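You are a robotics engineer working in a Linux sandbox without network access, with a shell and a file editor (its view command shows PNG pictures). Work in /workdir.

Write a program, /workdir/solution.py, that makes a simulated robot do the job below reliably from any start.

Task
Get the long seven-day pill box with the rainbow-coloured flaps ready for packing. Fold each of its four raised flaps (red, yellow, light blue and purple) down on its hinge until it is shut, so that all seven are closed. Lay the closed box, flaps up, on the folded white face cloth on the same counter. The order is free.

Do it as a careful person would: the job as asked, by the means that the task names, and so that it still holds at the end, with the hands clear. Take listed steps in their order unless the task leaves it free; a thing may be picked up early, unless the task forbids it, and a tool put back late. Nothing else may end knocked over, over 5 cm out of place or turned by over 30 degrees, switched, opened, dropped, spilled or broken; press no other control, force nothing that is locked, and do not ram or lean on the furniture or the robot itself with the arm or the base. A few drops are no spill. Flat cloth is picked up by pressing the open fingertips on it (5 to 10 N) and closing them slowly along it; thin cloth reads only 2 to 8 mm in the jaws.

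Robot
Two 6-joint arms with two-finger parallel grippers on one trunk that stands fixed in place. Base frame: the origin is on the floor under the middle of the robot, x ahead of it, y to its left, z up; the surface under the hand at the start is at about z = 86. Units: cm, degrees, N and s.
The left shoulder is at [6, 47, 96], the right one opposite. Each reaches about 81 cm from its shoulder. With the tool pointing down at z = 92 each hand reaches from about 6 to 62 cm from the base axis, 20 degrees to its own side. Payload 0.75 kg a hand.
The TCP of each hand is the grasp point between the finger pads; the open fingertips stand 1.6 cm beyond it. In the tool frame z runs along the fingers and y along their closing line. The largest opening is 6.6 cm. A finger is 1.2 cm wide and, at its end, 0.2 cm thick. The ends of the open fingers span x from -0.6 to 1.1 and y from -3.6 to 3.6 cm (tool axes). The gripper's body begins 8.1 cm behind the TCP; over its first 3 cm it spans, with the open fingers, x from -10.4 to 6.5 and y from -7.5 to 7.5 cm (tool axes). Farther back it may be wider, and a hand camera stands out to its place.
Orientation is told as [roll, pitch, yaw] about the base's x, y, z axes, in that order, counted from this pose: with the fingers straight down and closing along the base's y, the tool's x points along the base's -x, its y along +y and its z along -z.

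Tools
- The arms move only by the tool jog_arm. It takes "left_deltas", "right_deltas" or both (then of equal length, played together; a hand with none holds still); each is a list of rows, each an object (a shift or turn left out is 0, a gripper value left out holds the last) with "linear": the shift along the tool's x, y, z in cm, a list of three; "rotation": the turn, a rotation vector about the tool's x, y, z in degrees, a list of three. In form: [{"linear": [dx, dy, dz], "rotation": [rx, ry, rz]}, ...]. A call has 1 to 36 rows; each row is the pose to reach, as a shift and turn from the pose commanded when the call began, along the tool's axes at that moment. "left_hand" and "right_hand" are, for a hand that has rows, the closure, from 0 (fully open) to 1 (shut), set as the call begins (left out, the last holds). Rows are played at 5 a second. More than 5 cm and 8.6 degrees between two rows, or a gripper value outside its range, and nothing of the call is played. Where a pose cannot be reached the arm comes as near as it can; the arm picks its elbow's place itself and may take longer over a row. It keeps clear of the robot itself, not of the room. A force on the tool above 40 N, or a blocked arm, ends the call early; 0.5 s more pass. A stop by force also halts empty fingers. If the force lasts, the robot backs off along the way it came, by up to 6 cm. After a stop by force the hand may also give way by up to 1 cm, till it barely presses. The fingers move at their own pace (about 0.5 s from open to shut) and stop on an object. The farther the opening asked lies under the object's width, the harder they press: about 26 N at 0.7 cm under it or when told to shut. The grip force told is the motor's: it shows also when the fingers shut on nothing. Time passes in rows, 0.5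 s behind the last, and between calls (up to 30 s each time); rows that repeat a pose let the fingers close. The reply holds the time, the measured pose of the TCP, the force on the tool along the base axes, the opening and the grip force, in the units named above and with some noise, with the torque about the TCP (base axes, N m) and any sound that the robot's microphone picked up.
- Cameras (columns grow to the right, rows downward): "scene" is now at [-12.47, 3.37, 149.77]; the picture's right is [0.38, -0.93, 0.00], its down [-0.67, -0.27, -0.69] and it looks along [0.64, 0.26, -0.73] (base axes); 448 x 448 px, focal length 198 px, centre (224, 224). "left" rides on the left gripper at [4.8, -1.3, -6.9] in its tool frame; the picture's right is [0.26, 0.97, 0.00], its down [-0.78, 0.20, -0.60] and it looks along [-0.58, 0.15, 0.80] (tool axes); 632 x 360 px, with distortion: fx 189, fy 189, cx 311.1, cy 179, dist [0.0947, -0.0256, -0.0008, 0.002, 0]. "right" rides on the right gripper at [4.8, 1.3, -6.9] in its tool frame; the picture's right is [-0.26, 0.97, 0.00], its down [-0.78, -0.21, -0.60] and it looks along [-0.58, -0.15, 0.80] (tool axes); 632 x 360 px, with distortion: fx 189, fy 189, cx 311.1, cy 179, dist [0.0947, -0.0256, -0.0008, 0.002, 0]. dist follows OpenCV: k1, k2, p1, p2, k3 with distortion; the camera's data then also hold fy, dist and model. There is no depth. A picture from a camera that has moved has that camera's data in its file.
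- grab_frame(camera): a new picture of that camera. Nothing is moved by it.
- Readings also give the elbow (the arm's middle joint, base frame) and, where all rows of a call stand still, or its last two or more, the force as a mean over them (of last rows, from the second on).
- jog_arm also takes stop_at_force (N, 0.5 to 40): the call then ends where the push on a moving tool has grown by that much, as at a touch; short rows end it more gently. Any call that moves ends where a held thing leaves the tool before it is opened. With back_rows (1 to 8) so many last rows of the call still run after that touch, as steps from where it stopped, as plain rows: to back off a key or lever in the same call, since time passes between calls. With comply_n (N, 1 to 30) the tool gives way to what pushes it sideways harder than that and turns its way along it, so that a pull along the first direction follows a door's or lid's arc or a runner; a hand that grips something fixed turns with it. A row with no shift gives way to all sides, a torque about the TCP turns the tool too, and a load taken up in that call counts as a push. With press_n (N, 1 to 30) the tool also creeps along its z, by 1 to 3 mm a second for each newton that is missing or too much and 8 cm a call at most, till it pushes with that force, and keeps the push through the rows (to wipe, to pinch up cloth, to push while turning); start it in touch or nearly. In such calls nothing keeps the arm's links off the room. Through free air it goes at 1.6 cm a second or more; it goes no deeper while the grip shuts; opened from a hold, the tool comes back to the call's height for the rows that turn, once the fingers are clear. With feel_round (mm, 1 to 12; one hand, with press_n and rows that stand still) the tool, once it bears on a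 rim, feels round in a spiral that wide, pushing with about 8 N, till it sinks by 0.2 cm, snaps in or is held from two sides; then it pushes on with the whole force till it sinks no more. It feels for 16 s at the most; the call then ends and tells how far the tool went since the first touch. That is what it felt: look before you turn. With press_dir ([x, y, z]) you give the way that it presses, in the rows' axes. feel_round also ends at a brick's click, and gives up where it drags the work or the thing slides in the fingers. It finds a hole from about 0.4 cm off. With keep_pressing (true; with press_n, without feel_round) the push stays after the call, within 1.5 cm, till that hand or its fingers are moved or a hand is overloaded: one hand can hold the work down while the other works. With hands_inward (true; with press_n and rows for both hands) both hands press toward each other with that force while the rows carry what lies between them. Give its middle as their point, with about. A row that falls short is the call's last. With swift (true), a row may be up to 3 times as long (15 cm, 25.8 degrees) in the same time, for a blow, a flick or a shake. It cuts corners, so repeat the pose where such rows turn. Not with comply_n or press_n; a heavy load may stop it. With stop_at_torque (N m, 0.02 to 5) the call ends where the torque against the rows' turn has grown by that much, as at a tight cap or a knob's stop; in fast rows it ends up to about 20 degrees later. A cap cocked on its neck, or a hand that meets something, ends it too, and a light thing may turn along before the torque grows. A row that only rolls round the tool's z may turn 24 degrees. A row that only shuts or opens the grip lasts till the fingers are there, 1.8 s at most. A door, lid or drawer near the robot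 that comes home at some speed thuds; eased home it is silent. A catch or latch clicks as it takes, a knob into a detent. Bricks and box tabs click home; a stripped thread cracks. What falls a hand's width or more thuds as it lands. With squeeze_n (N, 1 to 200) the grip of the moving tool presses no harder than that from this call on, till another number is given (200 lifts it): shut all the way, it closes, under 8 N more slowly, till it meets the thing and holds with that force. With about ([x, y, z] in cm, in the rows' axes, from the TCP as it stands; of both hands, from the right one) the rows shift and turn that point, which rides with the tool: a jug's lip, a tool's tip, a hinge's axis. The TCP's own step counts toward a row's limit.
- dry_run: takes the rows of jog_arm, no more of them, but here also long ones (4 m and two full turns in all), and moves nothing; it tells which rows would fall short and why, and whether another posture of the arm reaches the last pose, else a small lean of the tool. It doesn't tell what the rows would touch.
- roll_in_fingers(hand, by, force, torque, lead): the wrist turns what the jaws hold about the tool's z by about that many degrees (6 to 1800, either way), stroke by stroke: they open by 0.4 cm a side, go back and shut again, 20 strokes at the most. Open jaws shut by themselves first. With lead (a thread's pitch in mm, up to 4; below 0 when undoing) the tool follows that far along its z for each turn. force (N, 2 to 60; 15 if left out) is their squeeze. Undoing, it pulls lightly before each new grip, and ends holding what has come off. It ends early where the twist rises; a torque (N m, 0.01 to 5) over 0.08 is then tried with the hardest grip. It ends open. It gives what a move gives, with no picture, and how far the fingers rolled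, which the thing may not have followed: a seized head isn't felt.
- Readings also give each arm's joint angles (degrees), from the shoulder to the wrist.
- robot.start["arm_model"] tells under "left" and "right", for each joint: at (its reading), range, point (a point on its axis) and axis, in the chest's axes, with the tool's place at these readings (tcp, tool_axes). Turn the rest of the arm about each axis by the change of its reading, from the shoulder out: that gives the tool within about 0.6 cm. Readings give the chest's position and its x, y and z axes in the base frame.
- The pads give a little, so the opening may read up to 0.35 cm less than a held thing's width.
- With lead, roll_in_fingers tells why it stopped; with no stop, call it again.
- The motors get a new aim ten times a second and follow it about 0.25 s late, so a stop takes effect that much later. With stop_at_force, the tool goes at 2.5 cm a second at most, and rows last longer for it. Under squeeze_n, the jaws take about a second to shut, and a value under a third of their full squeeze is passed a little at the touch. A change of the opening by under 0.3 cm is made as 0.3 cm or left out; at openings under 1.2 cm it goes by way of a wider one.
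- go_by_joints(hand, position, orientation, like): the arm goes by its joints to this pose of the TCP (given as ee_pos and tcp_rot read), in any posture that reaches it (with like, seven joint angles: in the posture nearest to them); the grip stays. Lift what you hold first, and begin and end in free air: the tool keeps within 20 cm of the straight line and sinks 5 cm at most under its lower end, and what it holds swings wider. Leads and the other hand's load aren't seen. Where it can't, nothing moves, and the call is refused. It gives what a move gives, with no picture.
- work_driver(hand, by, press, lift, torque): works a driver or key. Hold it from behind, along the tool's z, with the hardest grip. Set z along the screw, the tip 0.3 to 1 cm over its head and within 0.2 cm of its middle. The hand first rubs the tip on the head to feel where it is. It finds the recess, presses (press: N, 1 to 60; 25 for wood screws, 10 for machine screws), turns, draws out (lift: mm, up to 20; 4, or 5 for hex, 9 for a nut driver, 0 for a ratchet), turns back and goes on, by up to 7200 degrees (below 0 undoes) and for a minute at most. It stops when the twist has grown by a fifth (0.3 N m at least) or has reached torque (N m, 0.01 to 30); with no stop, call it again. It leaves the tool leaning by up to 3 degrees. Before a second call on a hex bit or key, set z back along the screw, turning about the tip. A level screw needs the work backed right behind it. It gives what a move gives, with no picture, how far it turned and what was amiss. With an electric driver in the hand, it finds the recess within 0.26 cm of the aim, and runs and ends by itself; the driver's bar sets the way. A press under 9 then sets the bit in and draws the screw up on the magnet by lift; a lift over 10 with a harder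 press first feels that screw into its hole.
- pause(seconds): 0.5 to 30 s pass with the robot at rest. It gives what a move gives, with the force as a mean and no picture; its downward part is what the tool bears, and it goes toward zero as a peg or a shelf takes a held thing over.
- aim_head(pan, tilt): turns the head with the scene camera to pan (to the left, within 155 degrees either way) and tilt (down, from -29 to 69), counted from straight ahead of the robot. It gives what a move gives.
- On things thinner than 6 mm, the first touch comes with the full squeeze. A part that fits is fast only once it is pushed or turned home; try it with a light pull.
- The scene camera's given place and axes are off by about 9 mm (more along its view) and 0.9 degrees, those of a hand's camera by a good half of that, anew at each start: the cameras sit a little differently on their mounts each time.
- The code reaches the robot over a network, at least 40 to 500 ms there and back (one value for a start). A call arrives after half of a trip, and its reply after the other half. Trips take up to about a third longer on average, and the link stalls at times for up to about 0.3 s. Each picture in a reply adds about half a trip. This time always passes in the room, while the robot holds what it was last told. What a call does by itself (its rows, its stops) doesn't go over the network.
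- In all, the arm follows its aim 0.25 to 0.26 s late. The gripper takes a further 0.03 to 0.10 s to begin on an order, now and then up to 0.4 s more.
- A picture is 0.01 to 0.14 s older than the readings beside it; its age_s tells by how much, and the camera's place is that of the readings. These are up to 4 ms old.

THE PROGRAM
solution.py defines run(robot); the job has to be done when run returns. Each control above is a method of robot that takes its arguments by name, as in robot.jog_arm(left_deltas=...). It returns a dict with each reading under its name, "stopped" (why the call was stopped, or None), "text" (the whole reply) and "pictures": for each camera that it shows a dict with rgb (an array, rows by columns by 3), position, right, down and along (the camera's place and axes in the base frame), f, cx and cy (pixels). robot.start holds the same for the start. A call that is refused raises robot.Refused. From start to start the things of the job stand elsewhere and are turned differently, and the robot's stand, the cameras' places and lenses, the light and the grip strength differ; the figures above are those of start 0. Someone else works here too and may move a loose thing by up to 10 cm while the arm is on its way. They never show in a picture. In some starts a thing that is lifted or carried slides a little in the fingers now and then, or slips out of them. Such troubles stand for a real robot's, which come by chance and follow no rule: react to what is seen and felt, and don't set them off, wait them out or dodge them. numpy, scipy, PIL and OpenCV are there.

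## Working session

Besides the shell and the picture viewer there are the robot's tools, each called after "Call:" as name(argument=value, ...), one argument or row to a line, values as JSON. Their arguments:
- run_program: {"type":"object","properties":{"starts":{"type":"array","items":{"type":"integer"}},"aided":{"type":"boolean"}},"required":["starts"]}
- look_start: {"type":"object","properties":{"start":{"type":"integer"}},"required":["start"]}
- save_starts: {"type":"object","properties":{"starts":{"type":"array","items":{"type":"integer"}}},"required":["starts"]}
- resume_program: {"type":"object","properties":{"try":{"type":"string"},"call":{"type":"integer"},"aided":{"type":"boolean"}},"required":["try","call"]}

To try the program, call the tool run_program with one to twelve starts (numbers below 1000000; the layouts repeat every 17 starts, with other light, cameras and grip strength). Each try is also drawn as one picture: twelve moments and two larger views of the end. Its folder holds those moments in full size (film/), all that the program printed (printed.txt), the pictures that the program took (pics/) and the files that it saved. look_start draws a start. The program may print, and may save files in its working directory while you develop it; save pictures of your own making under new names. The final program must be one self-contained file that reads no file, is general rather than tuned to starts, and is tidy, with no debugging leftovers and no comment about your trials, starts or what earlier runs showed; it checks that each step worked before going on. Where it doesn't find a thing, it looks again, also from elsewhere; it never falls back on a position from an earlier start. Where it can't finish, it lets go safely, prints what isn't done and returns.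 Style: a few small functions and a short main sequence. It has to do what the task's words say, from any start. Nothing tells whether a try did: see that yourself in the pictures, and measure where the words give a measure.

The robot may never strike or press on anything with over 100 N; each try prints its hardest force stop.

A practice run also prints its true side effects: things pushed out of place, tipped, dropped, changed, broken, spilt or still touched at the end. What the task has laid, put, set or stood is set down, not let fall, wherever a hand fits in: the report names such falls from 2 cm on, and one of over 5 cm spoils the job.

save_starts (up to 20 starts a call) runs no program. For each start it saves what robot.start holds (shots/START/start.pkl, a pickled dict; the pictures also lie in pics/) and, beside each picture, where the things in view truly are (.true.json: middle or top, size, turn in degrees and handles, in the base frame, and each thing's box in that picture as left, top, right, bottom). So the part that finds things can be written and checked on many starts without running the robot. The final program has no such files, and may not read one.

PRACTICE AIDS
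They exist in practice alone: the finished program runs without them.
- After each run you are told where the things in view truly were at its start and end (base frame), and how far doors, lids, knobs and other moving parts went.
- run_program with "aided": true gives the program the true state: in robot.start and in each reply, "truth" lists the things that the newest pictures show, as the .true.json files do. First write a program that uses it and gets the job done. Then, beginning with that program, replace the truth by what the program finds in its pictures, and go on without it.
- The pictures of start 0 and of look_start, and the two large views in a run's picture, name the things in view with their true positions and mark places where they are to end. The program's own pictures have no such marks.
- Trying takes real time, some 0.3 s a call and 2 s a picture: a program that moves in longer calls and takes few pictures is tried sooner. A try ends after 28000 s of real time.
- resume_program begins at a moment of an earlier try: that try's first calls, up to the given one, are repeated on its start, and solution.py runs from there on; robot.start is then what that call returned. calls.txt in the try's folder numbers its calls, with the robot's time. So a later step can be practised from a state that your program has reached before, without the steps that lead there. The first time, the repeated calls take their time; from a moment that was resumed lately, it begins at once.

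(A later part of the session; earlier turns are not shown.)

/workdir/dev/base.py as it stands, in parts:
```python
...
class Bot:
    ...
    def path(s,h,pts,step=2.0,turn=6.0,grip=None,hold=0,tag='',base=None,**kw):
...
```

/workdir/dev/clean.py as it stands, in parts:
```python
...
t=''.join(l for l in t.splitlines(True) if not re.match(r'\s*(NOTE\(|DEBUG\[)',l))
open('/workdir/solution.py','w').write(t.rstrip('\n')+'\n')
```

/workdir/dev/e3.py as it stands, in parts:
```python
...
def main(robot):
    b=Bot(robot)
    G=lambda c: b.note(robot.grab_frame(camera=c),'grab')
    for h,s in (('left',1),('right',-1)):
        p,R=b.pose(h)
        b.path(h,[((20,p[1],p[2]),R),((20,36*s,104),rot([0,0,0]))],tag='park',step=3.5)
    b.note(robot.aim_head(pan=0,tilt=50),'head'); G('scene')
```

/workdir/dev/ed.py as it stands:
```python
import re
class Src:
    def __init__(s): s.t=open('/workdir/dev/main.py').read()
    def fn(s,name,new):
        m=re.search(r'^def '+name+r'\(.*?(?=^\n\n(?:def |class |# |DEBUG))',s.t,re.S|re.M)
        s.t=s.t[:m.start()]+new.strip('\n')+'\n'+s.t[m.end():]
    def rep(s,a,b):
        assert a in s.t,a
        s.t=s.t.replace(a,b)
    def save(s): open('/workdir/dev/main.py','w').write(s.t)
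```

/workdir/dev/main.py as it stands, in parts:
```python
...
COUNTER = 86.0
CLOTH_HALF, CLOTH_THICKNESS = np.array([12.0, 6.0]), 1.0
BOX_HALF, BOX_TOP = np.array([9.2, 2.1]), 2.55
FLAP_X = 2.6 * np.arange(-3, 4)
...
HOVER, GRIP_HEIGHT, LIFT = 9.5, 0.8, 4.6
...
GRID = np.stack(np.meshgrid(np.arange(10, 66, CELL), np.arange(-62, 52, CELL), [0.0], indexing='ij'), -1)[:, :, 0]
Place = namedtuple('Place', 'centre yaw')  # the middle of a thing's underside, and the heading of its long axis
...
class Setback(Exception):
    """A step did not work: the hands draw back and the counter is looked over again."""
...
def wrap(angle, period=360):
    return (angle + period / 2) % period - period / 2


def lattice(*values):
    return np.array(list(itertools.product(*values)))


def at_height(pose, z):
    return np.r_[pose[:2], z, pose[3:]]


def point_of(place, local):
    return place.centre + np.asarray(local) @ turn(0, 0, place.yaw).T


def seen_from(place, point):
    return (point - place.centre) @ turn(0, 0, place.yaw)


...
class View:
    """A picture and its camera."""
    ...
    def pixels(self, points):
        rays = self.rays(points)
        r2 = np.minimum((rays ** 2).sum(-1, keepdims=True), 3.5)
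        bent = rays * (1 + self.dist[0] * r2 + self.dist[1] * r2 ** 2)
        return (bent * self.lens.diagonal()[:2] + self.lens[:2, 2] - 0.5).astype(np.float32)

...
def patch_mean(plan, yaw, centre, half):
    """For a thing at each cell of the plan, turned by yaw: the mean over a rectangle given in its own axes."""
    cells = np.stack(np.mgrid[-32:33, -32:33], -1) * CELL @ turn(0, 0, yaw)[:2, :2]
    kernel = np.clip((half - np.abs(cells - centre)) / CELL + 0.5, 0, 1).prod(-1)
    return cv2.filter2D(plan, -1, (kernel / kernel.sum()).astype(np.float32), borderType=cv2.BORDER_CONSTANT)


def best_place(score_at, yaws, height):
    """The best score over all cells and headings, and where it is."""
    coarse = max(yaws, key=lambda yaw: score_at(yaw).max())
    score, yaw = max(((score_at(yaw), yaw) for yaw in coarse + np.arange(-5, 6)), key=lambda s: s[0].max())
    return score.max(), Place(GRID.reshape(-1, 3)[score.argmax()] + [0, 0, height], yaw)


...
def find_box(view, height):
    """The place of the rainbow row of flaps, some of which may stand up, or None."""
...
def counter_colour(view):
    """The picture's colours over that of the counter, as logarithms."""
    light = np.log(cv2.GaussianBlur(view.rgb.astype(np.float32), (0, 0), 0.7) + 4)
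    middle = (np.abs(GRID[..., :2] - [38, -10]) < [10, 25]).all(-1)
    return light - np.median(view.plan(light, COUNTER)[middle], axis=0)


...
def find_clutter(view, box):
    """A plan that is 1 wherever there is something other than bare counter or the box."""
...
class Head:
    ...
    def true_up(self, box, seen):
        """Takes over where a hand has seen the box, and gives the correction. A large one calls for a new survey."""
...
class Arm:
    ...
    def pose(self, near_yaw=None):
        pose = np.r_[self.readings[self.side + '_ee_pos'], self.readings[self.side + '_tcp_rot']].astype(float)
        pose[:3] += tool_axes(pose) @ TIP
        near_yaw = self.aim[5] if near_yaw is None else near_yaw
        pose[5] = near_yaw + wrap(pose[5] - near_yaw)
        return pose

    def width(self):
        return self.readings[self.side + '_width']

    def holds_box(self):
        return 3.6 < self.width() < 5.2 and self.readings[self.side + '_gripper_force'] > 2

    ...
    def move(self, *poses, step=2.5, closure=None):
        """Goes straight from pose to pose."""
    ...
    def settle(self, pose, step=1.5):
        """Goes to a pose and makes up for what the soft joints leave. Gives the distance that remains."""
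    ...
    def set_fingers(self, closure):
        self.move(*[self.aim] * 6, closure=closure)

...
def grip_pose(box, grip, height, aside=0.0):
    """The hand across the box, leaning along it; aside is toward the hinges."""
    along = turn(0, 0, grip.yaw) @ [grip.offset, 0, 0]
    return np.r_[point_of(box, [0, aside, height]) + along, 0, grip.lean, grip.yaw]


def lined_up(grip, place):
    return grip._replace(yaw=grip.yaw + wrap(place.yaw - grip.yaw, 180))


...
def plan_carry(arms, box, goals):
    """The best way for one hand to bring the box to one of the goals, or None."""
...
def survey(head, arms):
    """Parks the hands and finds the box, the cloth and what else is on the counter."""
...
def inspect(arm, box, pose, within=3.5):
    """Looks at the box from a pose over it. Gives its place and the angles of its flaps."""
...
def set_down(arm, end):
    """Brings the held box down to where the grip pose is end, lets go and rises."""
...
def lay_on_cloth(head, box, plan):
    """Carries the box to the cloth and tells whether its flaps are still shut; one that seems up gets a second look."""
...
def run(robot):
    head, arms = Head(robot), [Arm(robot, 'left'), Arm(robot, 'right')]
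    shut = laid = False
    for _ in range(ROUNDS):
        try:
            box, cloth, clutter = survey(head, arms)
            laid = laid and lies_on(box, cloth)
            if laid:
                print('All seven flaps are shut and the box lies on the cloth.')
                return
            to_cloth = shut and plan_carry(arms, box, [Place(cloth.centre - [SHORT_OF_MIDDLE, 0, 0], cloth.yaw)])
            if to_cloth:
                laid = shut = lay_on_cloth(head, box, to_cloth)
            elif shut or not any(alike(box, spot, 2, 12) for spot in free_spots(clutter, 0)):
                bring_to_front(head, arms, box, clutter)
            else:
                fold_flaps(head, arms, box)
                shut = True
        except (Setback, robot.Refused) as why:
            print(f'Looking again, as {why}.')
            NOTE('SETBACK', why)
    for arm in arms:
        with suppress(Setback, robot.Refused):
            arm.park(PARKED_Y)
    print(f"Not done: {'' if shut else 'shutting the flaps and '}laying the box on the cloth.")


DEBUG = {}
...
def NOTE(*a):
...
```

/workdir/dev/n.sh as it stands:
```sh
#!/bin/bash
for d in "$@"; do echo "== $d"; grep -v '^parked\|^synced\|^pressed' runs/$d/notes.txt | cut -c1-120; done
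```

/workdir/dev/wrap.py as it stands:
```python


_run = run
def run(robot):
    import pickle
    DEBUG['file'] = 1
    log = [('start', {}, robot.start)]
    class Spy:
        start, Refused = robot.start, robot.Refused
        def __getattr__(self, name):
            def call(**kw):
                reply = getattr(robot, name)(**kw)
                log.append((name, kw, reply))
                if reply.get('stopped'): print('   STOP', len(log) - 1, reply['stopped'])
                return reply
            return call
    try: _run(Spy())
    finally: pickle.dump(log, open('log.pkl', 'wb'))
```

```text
truly, parts that move: Monday lid of the pill box turns from 0 (shut) to 125 (open) degrees: 100 at the start, -0 to 100 on the way, -0 at the end; Wednesday lid of the pill box turns from 0 (shut) to 125 (open) degrees: 100 at the start, -0 to 100 on the way, -0 at the end; Friday lid of the pill box turns from 0 (shut) to 125 (open) degrees: 100 at the start, -0 to 100 on the way, -0 at the end; Sunday lid of the pill box turns from 0 (shut) to 125 (open) degrees: 100 at the start, -0 to 100 on the way, -0 at the end; hot towel cabinet door turns from 0 (shut) to 110 (open) degrees: 0 at the start, 0 to 0 on the way, 0 at the end; face cleansing brush button slides from 0 (shut) to 3 (open) mm: -0 at the start, -0 to -0 on the way, -0 at the end; face brush head turns from 0 (shut) to 360 (open) degrees: -0 at the start, -0 to -0 on the way, -0 at the end; Thursday lid of the pill box turns from 0 (shut) to 125 (open) degrees: -0 at the start, -0 to -0 on the way, -0 at the end
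Looking again, as the box is not where the head saw it.
All seven flaps are shut and the box lies on the cloth.

start 5108: the program ran to its end; ended at 185 s after 86 calls; force stops 0; side effects: none; picture: runs/011_start5108/film.png
truly, at the start (base frame, cm): Monday lid of the pill box middle [50.5, 5.4, 90.5], turned to 100.0 degrees (shut 0.0, open 125.0); Wednesday lid of the pill box middle [45.7, 3.4, 90.5], turned to 100.0 degrees (shut 0.0, open 125.0); Friday lid of the pill box middle [40.9, 1.5, 90.5], turned to 100.0 degrees (shut 0.0, open 125.0); Sunday lid of the pill box middle [36.1, -0.5, 90.5], turned to 100.0 degrees (shut 0.0, open 125.0); pill box middle [42.3, 4.8, 87.1], turned -158.0 degrees; face cloth middle [35.0, 23.6, 86.6], its own corners [[22.8, 29.7, 86.3], [22.9, 29.3, 86.9], [47.0, 29.0, 86.9], [46.9, 29.5, 86.3]], 52% lying open; Saturday lid of the pill box middle [37.5, 2.9, 88.4], turned to -0.0 degrees (shut 0.0, open 125.0); Thursday lid of the pill box middle [42.3, 4.9, 88.4], turned to -0.0 degrees (shut 0.0, open 125.0); hot towel cabinet switch middle [44.8, 28.0, 89.4], turned to -7.0 degrees (shut -7.0, open 7.0); vitamin tablet middle [39.9, -19.3, 86.8], turned -90.0 degrees; hot towel cabinet door middle [44.7, 42.9, 105.9], turned to 0.0 degrees (shut 0.0, open 110.0); tablet dish middle [40.7, -20.5, 86.8], turned -90.0 degrees; vitamin tablet middle [39.9, -21.7, 86.8], turned -90.0 degrees; vitamin tablet middle [42.0, -20.5, 86.8], turned -90.0 degrees; Tuesday lid of the pill box middle [47.1, 6.9, 88.4], turned to -0.0 degrees (shut 0.0, open 125.0); electric toothbrush button middle [45.6, -30.5, 97.6], slid to -0.0 (shut 0.0, open 0.3)
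truly, at the end (base frame, cm): Monday lid of the pill box middle [42.2, 22.6, 89.4], turned to -0.0 degrees (shut 0.0, open 125.0); Wednesday lid of the pill box middle [37.0, 22.8, 89.4], turned to -0.0 degrees (shut 0.0, open 125.0); Friday lid of the pill box middle [31.8, 23.1, 89.4], turned to -0.0 degrees (shut 0.0, open 125.0); Sunday lid of the pill box middle [26.6, 23.4, 89.4], turned to -0.0 degrees (shut 0.0, open 125.0); pill box middle [34.4, 22.9, 88.1], turned 177.0 degrees; face cloth middle [35.1, 23.6, 86.5], its own corners [[22.9, 29.6, 86.3], [23.0, 29.2, 86.9], [47.0, 29.0, 86.9], [47.0, 29.4, 86.3]], 51% lying open; Saturday lid of the pill box middle [29.2, 23.2, 89.4], turned to -0.0 degrees (shut 0.0, open 125.0); hot towel cabinet door middle [44.7, 42.9, 105.9], turned to 0.0 degrees (shut 0.0, open 110.0); Thursday lid of the pill box middle [34.4, 23.0, 89.4], turned to -0.0 degrees (shut 0.0, open 125.0); electric toothbrush button middle [45.6, -30.5, 97.6], slid to -0.0 (shut 0.0, open 0.3); Tuesday lid of the pill box middle [39.6, 22.7, 89.4], turned to -0.0 degrees (shut 0.0, open 125.0); electric toothbrush middle [47.0, -30.5, 96.7], turned -90.0 degrees; face cleansing brush button middle [46.0, -43.5, 89.3], slid to -0.0 (shut 0.0, open 0.3); hot towel cabinet switch middle [44.8, 28.0, 89.4], turned to -7.0 degrees (shut -7.0, open 7.0); face cleansing brush middle [46.0, -46.5, 87.5], turned -90.0 degrees; face brush head middle [46.0, -50.5, 89.9], turned to 0.0 degrees (shut 0.0, open 360.0)
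truly, parts that move: Monday lid of the pill box turns from 0 (shut) to 125 (open) degrees: 100 at the start, -0 to 102.2 on the way, -0 at the end; Wednesday lid of the pill box turns from 0 (shut) to 125 (open) degrees: 100 at the start, -0 to 100 on the way, -0 at the end; Friday lid of the pill box turns from 0 (shut) to 125 (open) degrees: 100 at the start, -0 to 100 on the way, -0 at the end; Sunday lid of the pill box turns from 0 (shut) to 125 (open) degrees: 100 at the start, -0 to 100 on the way, -0 at the end; Saturday lid of the pill box turns from 0 (shut) to 125 (open) degrees: -0 at the start, -0 to 0.3 on the way, -0 at the end; Thursday lid of the pill box turns from 0 (shut) to 125 (open) degrees: -0 at the start, -0 to -0 on the way, -0 at the end; hot towel cabinet switch turns from -7 (shut) to 7 (open) degrees: -7 at the start, -7 to -7 on the way, -7 at the end; hot towel cabinet door turns from 0 (shut) to 110 (open) degrees: 0 at the start, 0 to 0 on the way, 0 at the end
All seven flaps are shut and the box lies on the cloth.
```

```bash
cd /workdir && ls runs/011_start5101/ runs/011_start5101/pics | grep -v json | tr '\n' ' '; echo; sed -n '66,135p' runs/011_start5101/calls.txt | cut -c1-90
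```

```text
runs/011_start5101/: calls.txt film film.png pics printed.txt solution.py  runs/011_start5101/pics: 000_left.png 000_right.png 000_scene.png 007_scene.png 011_left.png 015_left.png 040_scene.png 044_right.png 047_right.png 054_right.png 061_right.png 068_right.png 075_right.png 081_scene.png 085_left.png 088_left.png 108_scene.png 111_left.png 115_left.png 132_left.png 138_scene.png 141_left.png 145_left.png 157_scene.png 160_left.png 164_left.png 176_scene.png 179_left.png 182_left.png 195_scene.png 198_left.png 201_left.png 213_scene.png 216_left.png 219_left.png 230_scene.png 232_left.png 236_scene.png 238_left.png 242_scene.png 244_left.png 248_scene.png 250_left.png 254_scene.png 256_left.png 260_scene.png 262_left.png 266_scene.png 268_left.png 
66 154.1 s jog_arm
67 155.1 s jog_arm
68 155.4 s grab_frame
69 158.7 s jog_arm
70 159.9 s jog_arm
71 160.9 s jog_arm
72 162.3 s jog_arm
73 163.3 s jog_arm
74 164.4 s jog_arm
75 167.4 s jog_arm
76 169.2 s jog_arm
77 173.3 s jog_arm
78 175.9 s jog_arm
79 177.9 s jog_arm
80 183.6 s jog_arm
81 185.4 s jog_arm
82 186.4 s go_by_joints
83 187.7 s aim_head
84 187.9 s grab_frame
85 195.0 s jog_arm
86 197.5 s jog_arm
87 197.8 s grab_frame
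88 201.7 s jog_arm
89 202.7 s jog_arm
90 203.0 s grab_frame
91 206.4 s jog_arm
92 207.4 s jog_arm
93 208.4 s jog_arm
94 209.8 s jog_arm
95 216.6 s jog_arm
96 218.6 s jog_arm
97 220.6 s jog_arm
98 221.8 s jog_arm
99 223.2 s jog_arm
100 224.2 s jog_arm
101 225.7 s jog_arm
102 227.9 s jog_arm
103 230.3 s jog_arm
104 231.5 s jog_arm
105 231.8 s grab_frame
106 239.7 s jog_arm
107 242.0 s jog_arm
108 243.0 s go_by_joints
109 244.2 s aim_head
110 244.5 s grab_frame
111 252.4 s jog_arm
112 254.6 s jog_arm
113 254.9 s grab_frame
114 259.2 s jog_arm
115 260.2 s jog_arm
116 260.6 s grab_frame
117 264.4 s jog_arm
118 265.4 s jog_arm
119 266.4 s jog_arm
120 267.9 s jog_arm
121 269.9 s jog_arm
122 271.9 s jog_arm
123 277.5 s jog_arm
124 279.7 s jog_arm
125 280.8 s go_by_joints
126 282.1 s aim_head
127 282.5 s grab_frame
128 290.4 s jog_arm
129 292.8 s jog_arm
130 293.1 s grab_frame
131 297.5 s jog_arm
132 298.5 s jog_arm
133 298.8 s grab_frame
134 302.5 s jog_arm
135 303.5 s jog_arm
```

View /workdir/runs/011_start5101/film.png

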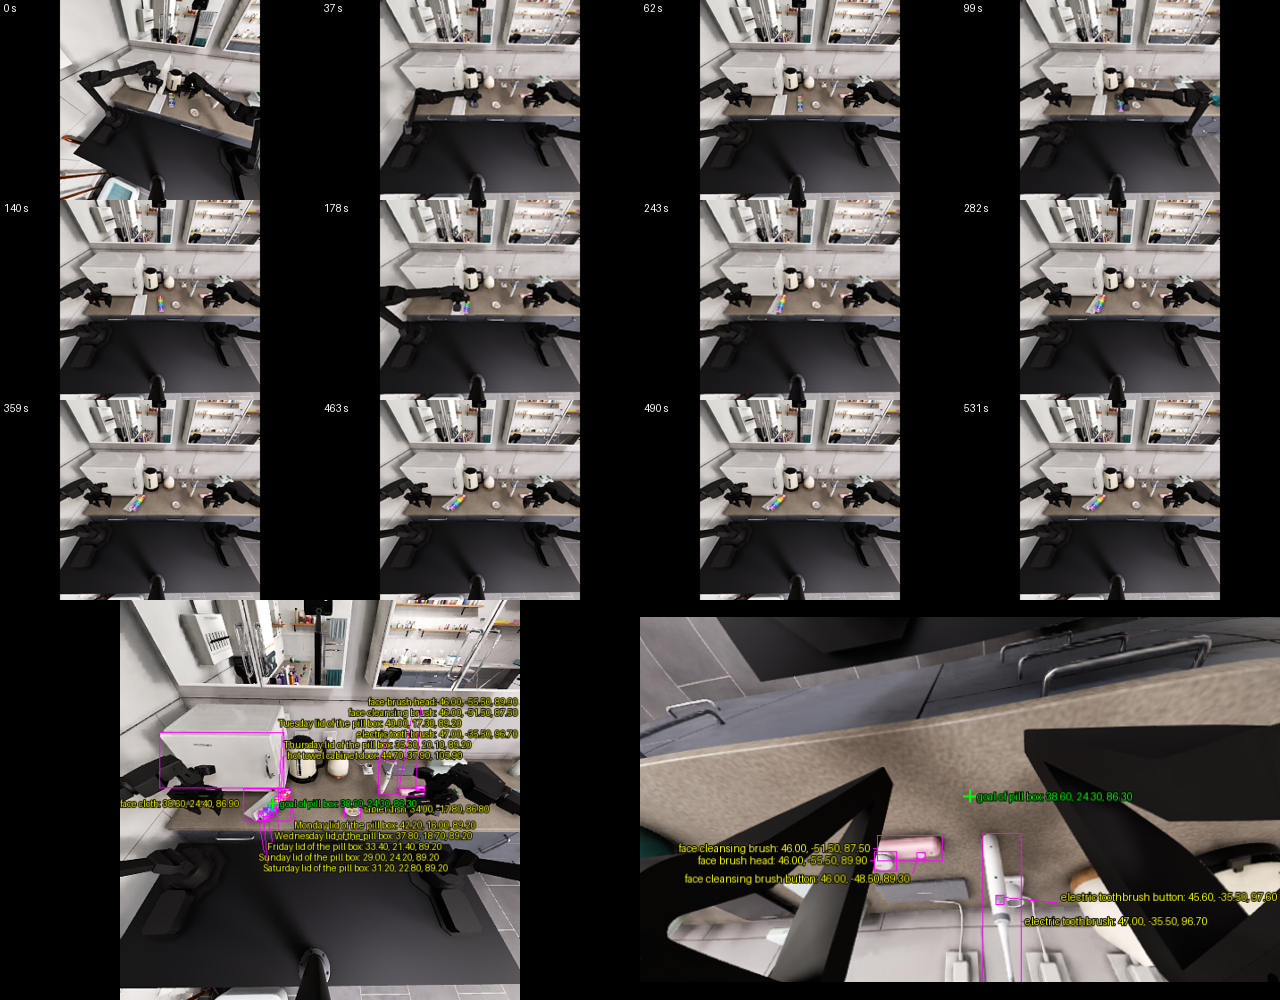

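```bash
cd /workdir && python - <<'E'
from PIL import Image, ImageDraw
d='runs/011_start5101/pics/'
ims=[]
for n in ('108_scene','138_scene','111_left','115_left','132_left','145_left'):
    i=Image.open(d+n+'.png').convert('RGB')
    if 'scene' in n: i=i.crop((110,180,268,270)).resize((632,360),Image.LANCZOS)
    ImageDraw.Draw(i).text((3,3),n,fill=(255,0,255)); ims.append(i)
o=Image.new('RGB',(1264,1080))
for k,i in enumerate(ims): o.paste(i,(632*(k%2),360*(k//2)))
o.save('/tmp/m.png')
E
```

```text
(no output)
```

View /tmp/m.png

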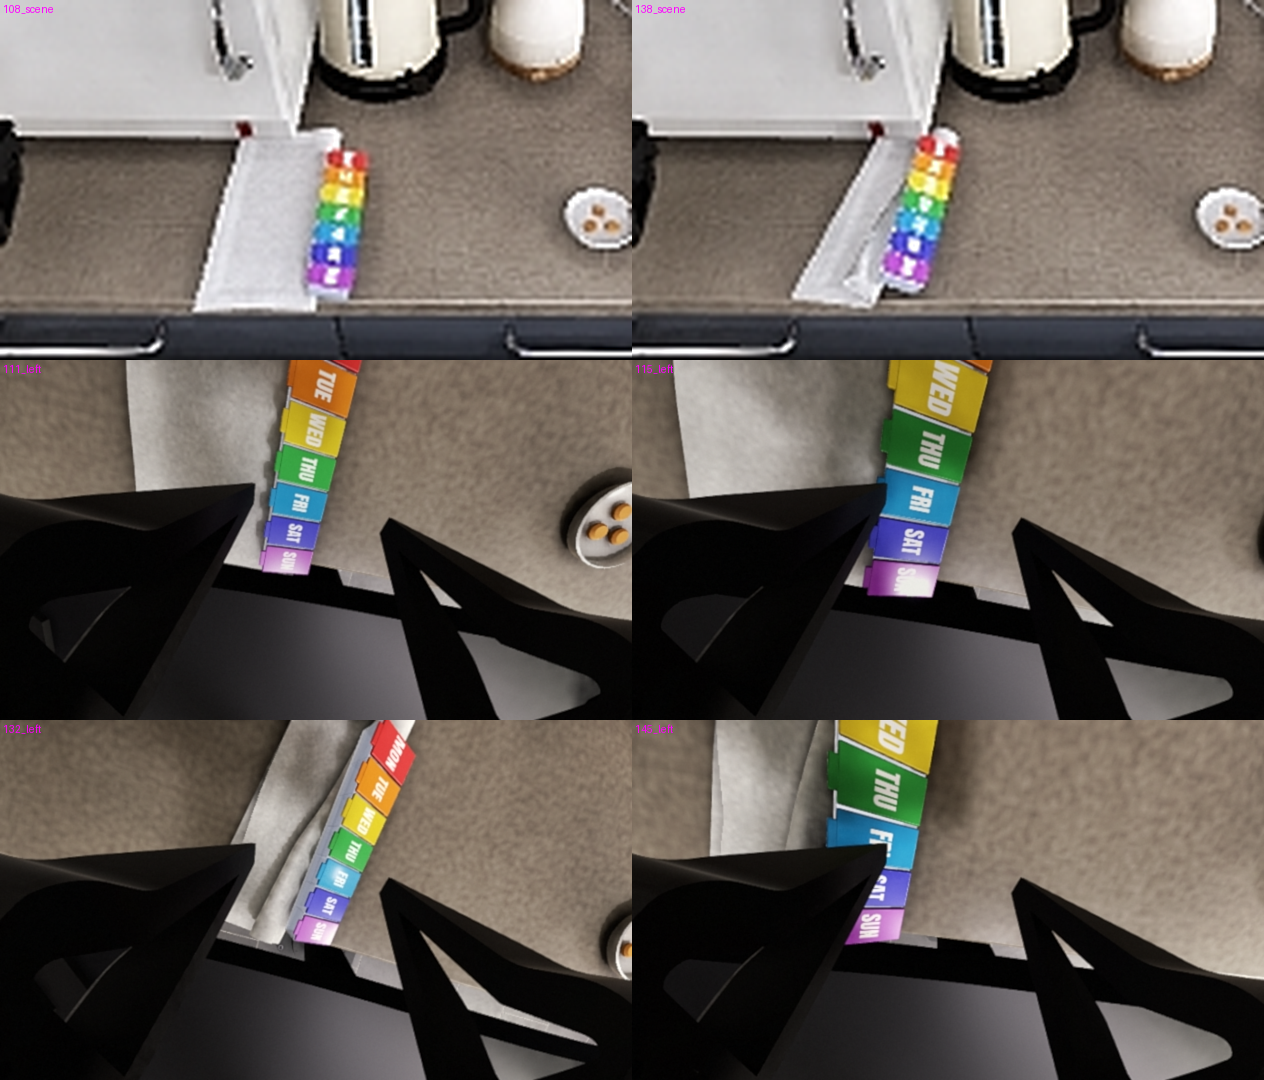

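```bash
cd /workdir && cp solution.py dev/solution_v1.py && python - <<'E'
import sys; sys.path.insert(0,'dev')
from ed import Src
s=Src()
s.rep("""Grip = namedtuple(""","""Scene = namedtuple('Scene', 'box cloth clutter')
Grip = namedtuple(""")
s.rep("""def lies_on(box, cloth):
    corners = point_of(box, lattice(*np.outer(BOX_HALF, [-1, 1]), [0]))
    return (np.abs(seen_from(cloth, corners)[:, :2]) < CLOTH_HALF).all()
""","""def over_cloth(cloth, points, margin=0.0):
    return (np.abs(seen_from(cloth, points)[..., :2]) < CLOTH_HALF + margin).all(-1)


def lies_on(box, cloth):
    return over_cloth(cloth, point_of(box, lattice(*np.outer(BOX_HALF, [-1, 1]), [0]))).all()
""")
s.rep("if box and cloth and (np.abs(seen_from(cloth, box.centre)[:2]) < CLOTH_HALF).all():","if box and cloth and over_cloth(cloth, box.centre):")
s.rep("            return box, cloth, find_clutter(view, box)","            return Scene(box, cloth, find_clutter(view, box))")
s.rep('''def free_spots(''','''def lowest_grip(scene, grip):
    """The least height for the fingertips. One that comes down over the cloth must stay above it, or it pinches it."""
    tips = np.array([grip_pose(scene.box, grip, 0, aside)[:3] for aside in (-3.5, 3.5)])
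    return scene.cloth.centre[2] + 0.9 if over_cloth(scene.cloth, tips, 1.2).any() else COUNTER


def free_spots(''')
s.fn('pick_up','''
def pick_up(arm, box, grip, lowest):
    """Comes down round the box, wide of the raised flaps, looks again and takes it by its long sides."""
    grip = lined_up(grip, box)
    arm.move(grip_pose(box, grip, HOVER - 0.5, 0.7), grip_pose(box, grip, 4.5, 0.7), step=1.5)
    box, _ = inspect(arm, box, arm.aim)
    grip = lined_up(grip, box)
    arm.settle(grip_pose(box, grip, 3.6, -0.15))
    held = grip_pose(box, grip, max(GRIP_HEIGHT, lowest - box.centre[2]), -0.15)
    if arm.settle(held) > 0.9:
        raise Setback('the fingers did not get down beside the box')
    arm.set_fingers(1.0)
    NOTE('gripped', lowest, held, arm.pose() - held, arm.width(), arm.readings[arm.side + '_gripper_force'])
    if not arm.holds_box():
        raise Setback('the grip missed the box')
    return box, held
''')
s.fn('carry','''
def carry(head, scene, arm, take, put, goal):
    """Carries the box low over the counter and sets it down. Gives where it should now be."""
    NOTE('plan', arm.side, take, put, goal)
    seen, _ = inspect(arm, scene.box, grip_pose(scene.box, take, HOVER, 0.7), within=6)
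    goal = Place(goal.centre + head.true_up(scene.box, seen), goal.yaw)
    seen, held = pick_up(arm, seen, take, lowest_grip(scene, take))
    end = grip_pose(goal, put, held[2] - scene.box.centre[2])
    lifted, before = (at_height(pose, held[2] + LIFT) for pose in (held, end - [2, 0, 0, 0, 0, 0]))
    arm.move(at_height(arm.aim, arm.aim[2] + 1), lifted, step=1.0)
    arm.move(lifted + (before - lifted) * [0.3, 0.3, 0, 0, 0, 0], before, step=1.5)
    NOTE('carried', arm.pose() - before, arm.width())
    if not arm.holds_box():
        raise Setback('the box slipped out of the fingers')
    set_down(arm, end)
    return Place(goal.centre, seen.yaw + end[5] - held[5])
''')
s.fn('bring_to_front','''
def bring_to_front(head, arms, scene):
    """Sets the box down between the arms, pointing away from the robot or, failing that, turned as it can be."""
    for yaw in (0, scene.box.yaw):
        plan = plan_carry(arms, scene.box, free_spots(scene.clutter, yaw))
        if plan:
            return carry(head, scene, *plan)
    raise Setback('no hand reaches the box')
''')
s.rep("def lay_on_cloth(head, box, plan):","def lay_on_cloth(head, scene, plan):")
s.rep("    box = carry(head, box, *plan)","    box = carry(head, scene, *plan)")
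s.rep("            box, cloth, clutter = survey(head, arms)","            box, cloth, clutter = scene = survey(head, arms)")
s.rep("lay_on_cloth(head, box, to_cloth)","lay_on_cloth(head, scene, to_cloth)")
s.rep("bring_to_front(head, arms, box, clutter)","bring_to_front(head, arms, scene)")
s.save()
E
cat > dev/mk_resume.py <<'E'
import sys
t=open('/workdir/dev/main.py').read().replace('    shut = laid = False','    shut, laid = True, False')
w=open('/workdir/dev/wrap.py').read().replace("    log = [","""    robot.start['pictures'] = {s: robot.grab_frame(camera=s)['pictures'][s] for s in ('left', 'right')}
    log = [""")
open('/workdir/solution.py','w').write(t+w)
E
python dev/mk_resume.py; python -c "import solution"
```

```text
(no output)
```

Call:
resume_program(
  try="011_start5101",
  call=82,
)

```text
start 5101: the program ran to its end; ended at 269 s after 42 calls; force stops 0; side effects: none; picture: runs/012_start5101/film.png
truly, at the start (base frame, cm): Monday lid of the pill box middle [50.5, 5.7, 90.5], turned to 100.0 degrees (shut 0.0, open 125.0); Wednesday lid of the pill box middle [45.5, 4.5, 90.5], turned to 100.0 degrees (shut 0.0, open 125.0); Friday lid of the pill box middle [40.4, 3.2, 90.5], turned to 100.0 degrees (shut 0.0, open 125.0); Sunday lid of the pill box middle [35.4, 1.9, 90.5], turned to 100.0 degrees (shut 0.0, open 125.0); pill box middle [42.3, 6.3, 87.1], turned -166.0 degrees; face cloth middle [35.0, 18.6, 86.6], its own corners [[22.9, 24.7, 86.3], [23.0, 24.2, 86.9], [47.0, 24.0, 86.9], [46.9, 24.4, 86.3]], 52% lying open; Saturday lid of the pill box middle [37.2, 5.1, 88.4], turned to -0.0 degrees (shut 0.0, open 125.0); Thursday lid of the pill box middle [42.3, 6.4, 88.4], turned to -0.0 degrees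 (shut 0.0, open 125.0); vitamin tablet middle [33.2, -16.6, 86.8], turned -90.0 degrees; vitamin tablet middle [35.3, -17.8, 86.8], turned -90.0 degrees; tablet dish middle [34.0, -17.8, 86.8], turned -90.0 degrees; vitamin tablet middle [33.2, -19.0, 86.8], turned -90.0 degrees; Tuesday lid of the pill box middle [47.3, 7.7, 88.4], turned to -0.0 degrees (shut 0.0, open 125.0); hot towel cabinet door middle [44.7, 37.9, 105.9], turned to 0.0 degrees (shut 0.0, open 110.0); kettle switch middle [52.3, 2.7, 89.8], turned to 0.0 degrees (shut 0.0, open 14.0); hot towel cabinet switch middle [44.8, 23.0, 89.4], turned to -7.0 degrees (shut -7.0, open 7.0)
truly, at the end (base frame, cm): Monday lid of the pill box middle [41.8, 18.4, 89.4], turned to -0.0 degrees (shut 0.0, open 125.0); Wednesday lid of the pill box middle [36.6, 18.1, 89.4], turned to -0.0 degrees (shut 0.0, open 125.0); Friday lid of the pill box middle [31.4, 17.8, 89.4], turned to -0.0 degrees (shut 0.0, open 125.0); Sunday lid of the pill box middle [26.2, 17.5, 89.4], turned to -0.0 degrees (shut 0.0, open 125.0); pill box middle [34.0, 17.9, 88.1], turned -177.0 degrees; face cloth middle [35.2, 18.8, 86.5], its own corners [[23.1, 25.0, 86.3], [23.2, 24.6, 86.9], [47.2, 24.0, 86.9], [47.2, 24.4, 86.3]], 52% lying open; hot towel cabinet door middle [44.7, 37.9, 105.9], turned to 0.0 degrees (shut 0.0, open 110.0); electric toothbrush button middle [45.6, -35.5, 97.6], slid to -0.0 (shut 0.0, open 0.3); Saturday lid of the pill box middle [28.8, 17.7, 89.4], turned to -0.0 degrees (shut 0.0, open 125.0); vitamin tablet middle [33.2, -19.0, 86.8], turned -90.0 degrees; Thursday lid of the pill box middle [34.0, 17.9, 89.4], turned to -0.0 degrees (shut 0.0, open 125.0); electric toothbrush middle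 [47.0, -35.5, 96.7], turned -90.0 degrees; tablet dish middle [34.0, -17.8, 86.8], turned -90.0 degrees; vitamin tablet middle [33.2, -16.6, 86.8], turned -90.0 degrees; vitamin tablet middle [35.3, -17.8, 86.8], turned -90.0 degrees; Tuesday lid of the pill box middle [39.2, 18.2, 89.4], turned to -0.0 degrees (shut 0.0, open 125.0)
truly, parts that move: Monday lid of the pill box turns from 0 (shut) to 125 (open) degrees: 100 at the start, -0 to 100 on the way, -0 at the end; Wednesday lid of the pill box turns from 0 (shut) to 125 (open) degrees: 100 at the start, -0 to 100 on the way, -0 at the end; Friday lid of the pill box turns from 0 (shut) to 125 (open) degrees: 100 at the start, -0 to 100 on the way, -0 at the end; Sunday lid of the pill box turns from 0 (shut) to 125 (open) degrees: 100 at the start, -0 to 100 on the way, -0 at the end; Saturday lid of the pill box turns from 0 (shut) to 125 (open) degrees: -0 at the start, -0 to -0 on the way, -0 at the end; Thursday lid of the pill box turns from 0 (shut) to 125 (open) degrees: -0 at the start, -0 to -0 on the way, -0 at the end; Tuesday lid of the pill box turns from 0 (shut) to 125 (open) degrees: -0 at the start, -0 to -0 on the way, -0 at the end; hot towel cabinet door turns from 0 (shut) to 110 (open) degrees: 0 at the start, 0 to 0 on the way, 0 at the end
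Looking again, as the box is not where the head saw it.
All seven flaps are shut and the box lies on the cloth.
```

```bash
cd /workdir && dev/n.sh 012_start5101
```

```text
== 012_start5101
survey (33.0,12.5,86.0|-181) (34.5,21.0,87.0|3) 4.0 1.1 [0. 0. 0.]
plan left G(-181,20,2.6) G(-177,20,2.6) (33.5,21.0,87.0|3)
inspect (32.3,8.6,87.0|-180) [0. 0. 0. 0. 0. 0. 0.] [146 468] 3.9 [ 9.9 -0.3]
SETBACK the box is not where the head saw it
survey (32.5,8.5,86.0|-181) (34.0,17.0,87.0|3) 4.1 1.1 [-0.7 -3.9  0. ]
plan left G(-181,20,2.6) G(-177,20,2.6) (33.0,17.0,87.0|3)
inspect (32.2,8.9,86.1|-181) [nan  0.  0.  0.  0.  0.  0.] [438 438] 3.6 [ 7.  -0.8]
inspect (32.3,9.7,86.1|-180) [nan nan  0.  0.  0.  0.  0.] [472 472] 2.7 [ 9.1 -0. ]
gripped 87.9 [  29.7    9.9   87.9    0.    20.  -180.4] [ 0.   0.  -0.2 -0.2  0.   0.2] 4.4 12.0
carried [-0.2 -0.  -1.2 -1.7 -1.  -0.9] 4.4
set [ 0.3 -0.5  0.1 -0.5 -0.4 -0.1] 4.4 [ 1.1 -3.8  6.9]
inspect (33.0,17.2,87.0|-177) [0. 0. 0. 0. 0. 0. 0.] [500 500] 4.3 [-2.8  0.3]
survey (33.0,16.0,87.0|-176) (34.0,16.5,87.0|-2) 3.9 2.0 [-1.  -3.6  0. ]
```

```bash
cd /workdir && python - <<'E'
import sys; sys.path.insert(0,'dev')
from ed import Src
s=Src()
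s.fn('find_cloth','''
def past_box(view, box):
    """A plan that is 1 wherever the box, raised flaps and all, does not hide the counter."""
    on_the_way = np.array([view.origin + part * (GRID + [0, 0, COUNTER] - view.origin) for part in (1.0, 0.95, 0.9)])
    return np.float32((np.abs(seen_from(box, on_the_way)[..., :2]) > BOX_HALF + 1.8).any(-1).all(0))


def find_cloth(view, box):
    """The place of a rectangle of the cloth's size that is whiter than what lies round it, or None."""
    visible = past_box(view, box)
    white = visible * view.plan(np.clip(counter_colour(view)[..., 2] / 0.5, 0, 1), COUNTER + CLOTH_THICKNESS / 2)

    def whiteness(yaw, centre, half, if_hidden):
        return (patch_mean(white, yaw, centre, half) + 0.1 * if_hidden) / (patch_mean(visible, yaw, centre, half) + 0.1)

    def score_at(yaw):
        steps = [whiteness(yaw, side * (CLOTH_HALF - 0.75), half, 0.75)
                 - whiteness(yaw, side * (CLOTH_HALF + 0.75), half, 0.25)
                 for outward, half in (([1, 0], [0.75, 5.5]), ([0, 1], [11.5, 0.75]))
                 for side in np.outer([1, -1], outward)]
        return (steps[0] + steps[1]) / 2 + 2 * np.minimum(steps[2], steps[3])

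    score, cloth = best_place(score_at, range(-90, 90, 6), COUNTER + CLOTH_THICKNESS)
    DEBUG['cloth'] = score
    return cloth if score > 0.9 else None
''')
s.fn('find_clutter','''
def find_clutter(view, box):
    """A plan that is 1 wherever there is something other than bare counter or the box."""
    colour = view.plan(counter_colour(view), COUNTER)
    return past_box(view, box) * ((np.ptp(colour, axis=-1) > 0.13) | (colour.mean(-1) > 0.4) | (colour.mean(-1) < -0.7))
''')
s.rep("""        box, cloth = find_box(view, COUNTER), find_cloth(view)
        if box and cloth and over_cloth(cloth, box.centre):
""","""        box = find_box(view, COUNTER)
        cloth = box and find_cloth(view, box)
        if cloth and over_cloth(cloth, box.centre):
""")
s.save()
E
cat > dev/t23.py <<'E'
import sys,glob,pickle,re; sys.path.insert(0,'/workdir/dev')
from main import *
import solution_v1 as old
from multiprocessing import Pool
COL=[(220,30,40),(240,120,20),(240,210,30),(40,180,60),(30,160,220),(50,50,210),(180,40,200)]
def paint(pic,box,tilt):
    v=View(pic); rgb=np.ascontiguousarray(pic['rgb'].copy())
    def fill(pts,c): cv2.fillConvexPoly(rgb,cv2.convexHull(np.int32(v.pixels(point_of(box,pts))*16)),c,cv2.LINE_AA,4)
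    fill(lattice((-9.2,9.2),(-2.1,2.1),(0,2.3)),(170,175,190))
    for x,c in zip(FLAP_X,COL): fill(lattice((x-1.2,x+1.2),(-2.1,2.1),(2.3,2.55)),c)
    return dict(pic,rgb=rgb)
def one(f):
    log=pickle.load(open(f,'rb')); rng=np.random.default_rng(len(f)+len(log)); out=[]
    pics=[r['pictures']['scene'] for n,kw,r in log if n=='grab_frame' and kw['camera']=='scene']
    ref=old.find_cloth(View(pics[0]))
    def err(c): return np.r_[seen_from(ref,c.centre)[:2],wrap(c.yaw-ref.yaw,180)] if c else np.full(3,99.)
    for kind,pic in (('first',pics[0]),('last',pics[-1])):
        v=View(pic); b=find_box(v,86); c=find_cloth(v,b); out.append((kind,DEBUG['cloth'],err(c),err(old.find_cloth(v))))
    for k in range(3):
        b=Place(np.r_[point_of(ref,[rng.uniform(-4,2),rng.uniform(-10,-3),0])[:2],86.3],rng.uniform(-15,15))
        v=View(paint(pics[0],b,0)); c=find_cloth(v,b); out.append(('edge',DEBUG['cloth'],err(c),err(old.find_cloth(v))))
    v=View(pics[0]); b=find_box(v,86); rgb=np.ascontiguousarray(v.rgb.copy())
    col=np.median(v.plan(v.rgb,86)[40:70,90:120].reshape(-1,3),0)
    cv2.fillConvexPoly(rgb,cv2.convexHull(np.int32(v.pixels(point_of(ref,lattice((-14,13),(-8,8),(-.5,)))))),col.tolist())
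    find_cloth(View(dict(pics[0],rgb=rgb)),b); out.append(('none',DEBUG['cloth'],np.zeros(3),np.zeros(3)))
    return out
if __name__=='__main__':
    fs=[f for f in sorted(glob.glob('runs/00[89]*/log.pkl')+glob.glob('runs/010*/log.pkl')) if '009_start110' not in f]
    with Pool(2) as P: res=sum(P.map(one,fs),[])
    for kind in ('first','last','edge','none'):
        r=[x for x in res if x[0]==kind]
        print(kind,len(r),'score',np.round(np.percentile([x[1] for x in r],[0,10,50,100]),2).tolist())
        for j,nm in ((2,'new'),(3,'old')):
            e=np.abs([x[j] for x in r]); ok=e[:,0]<90
            print('   ',nm,'missed',(~ok).sum(),'err 90%',np.percentile(e[ok],90,axis=0),'max',e[ok].max(0))
E
time python dev/t23.py
```

```text
first 25 score [1.62, 1.79, 1.95, 2.13]
    new missed 0 err 90% [0. 0. 0.] max [0. 0. 1.]
    old missed 0 err 90% [0. 0. 0.] max [0. 0. 0.]
last 25 score [1.74, 1.79, 1.95, 2.31]
    new missed 0 err 90% [1.  0.5 2. ] max [1.5 0.5 3. ]
    old missed 0 err 90% [0.8 0.3 1.6] max [1.  0.5 3. ]
edge 75 score [1.38, 1.52, 1.71, 1.98]
    new missed 0 err 90% [0.5 0.5 5. ] max [0.5 1.  7. ]
    old missed 7 err 90% [17.8 11.8 81. ] max [20.7 19.7 88. ]
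none 25 score [0.95, 1.02, 1.22, 1.48]
    new missed 0 err 90% [0. 0. 0.] max [0. 0. 0.]
    old missed 0 err 90% [0. 0. 0.] max [0. 0. 0.]
real	2m40.187s
user	5m4.183s
sys	0m1.258s
```

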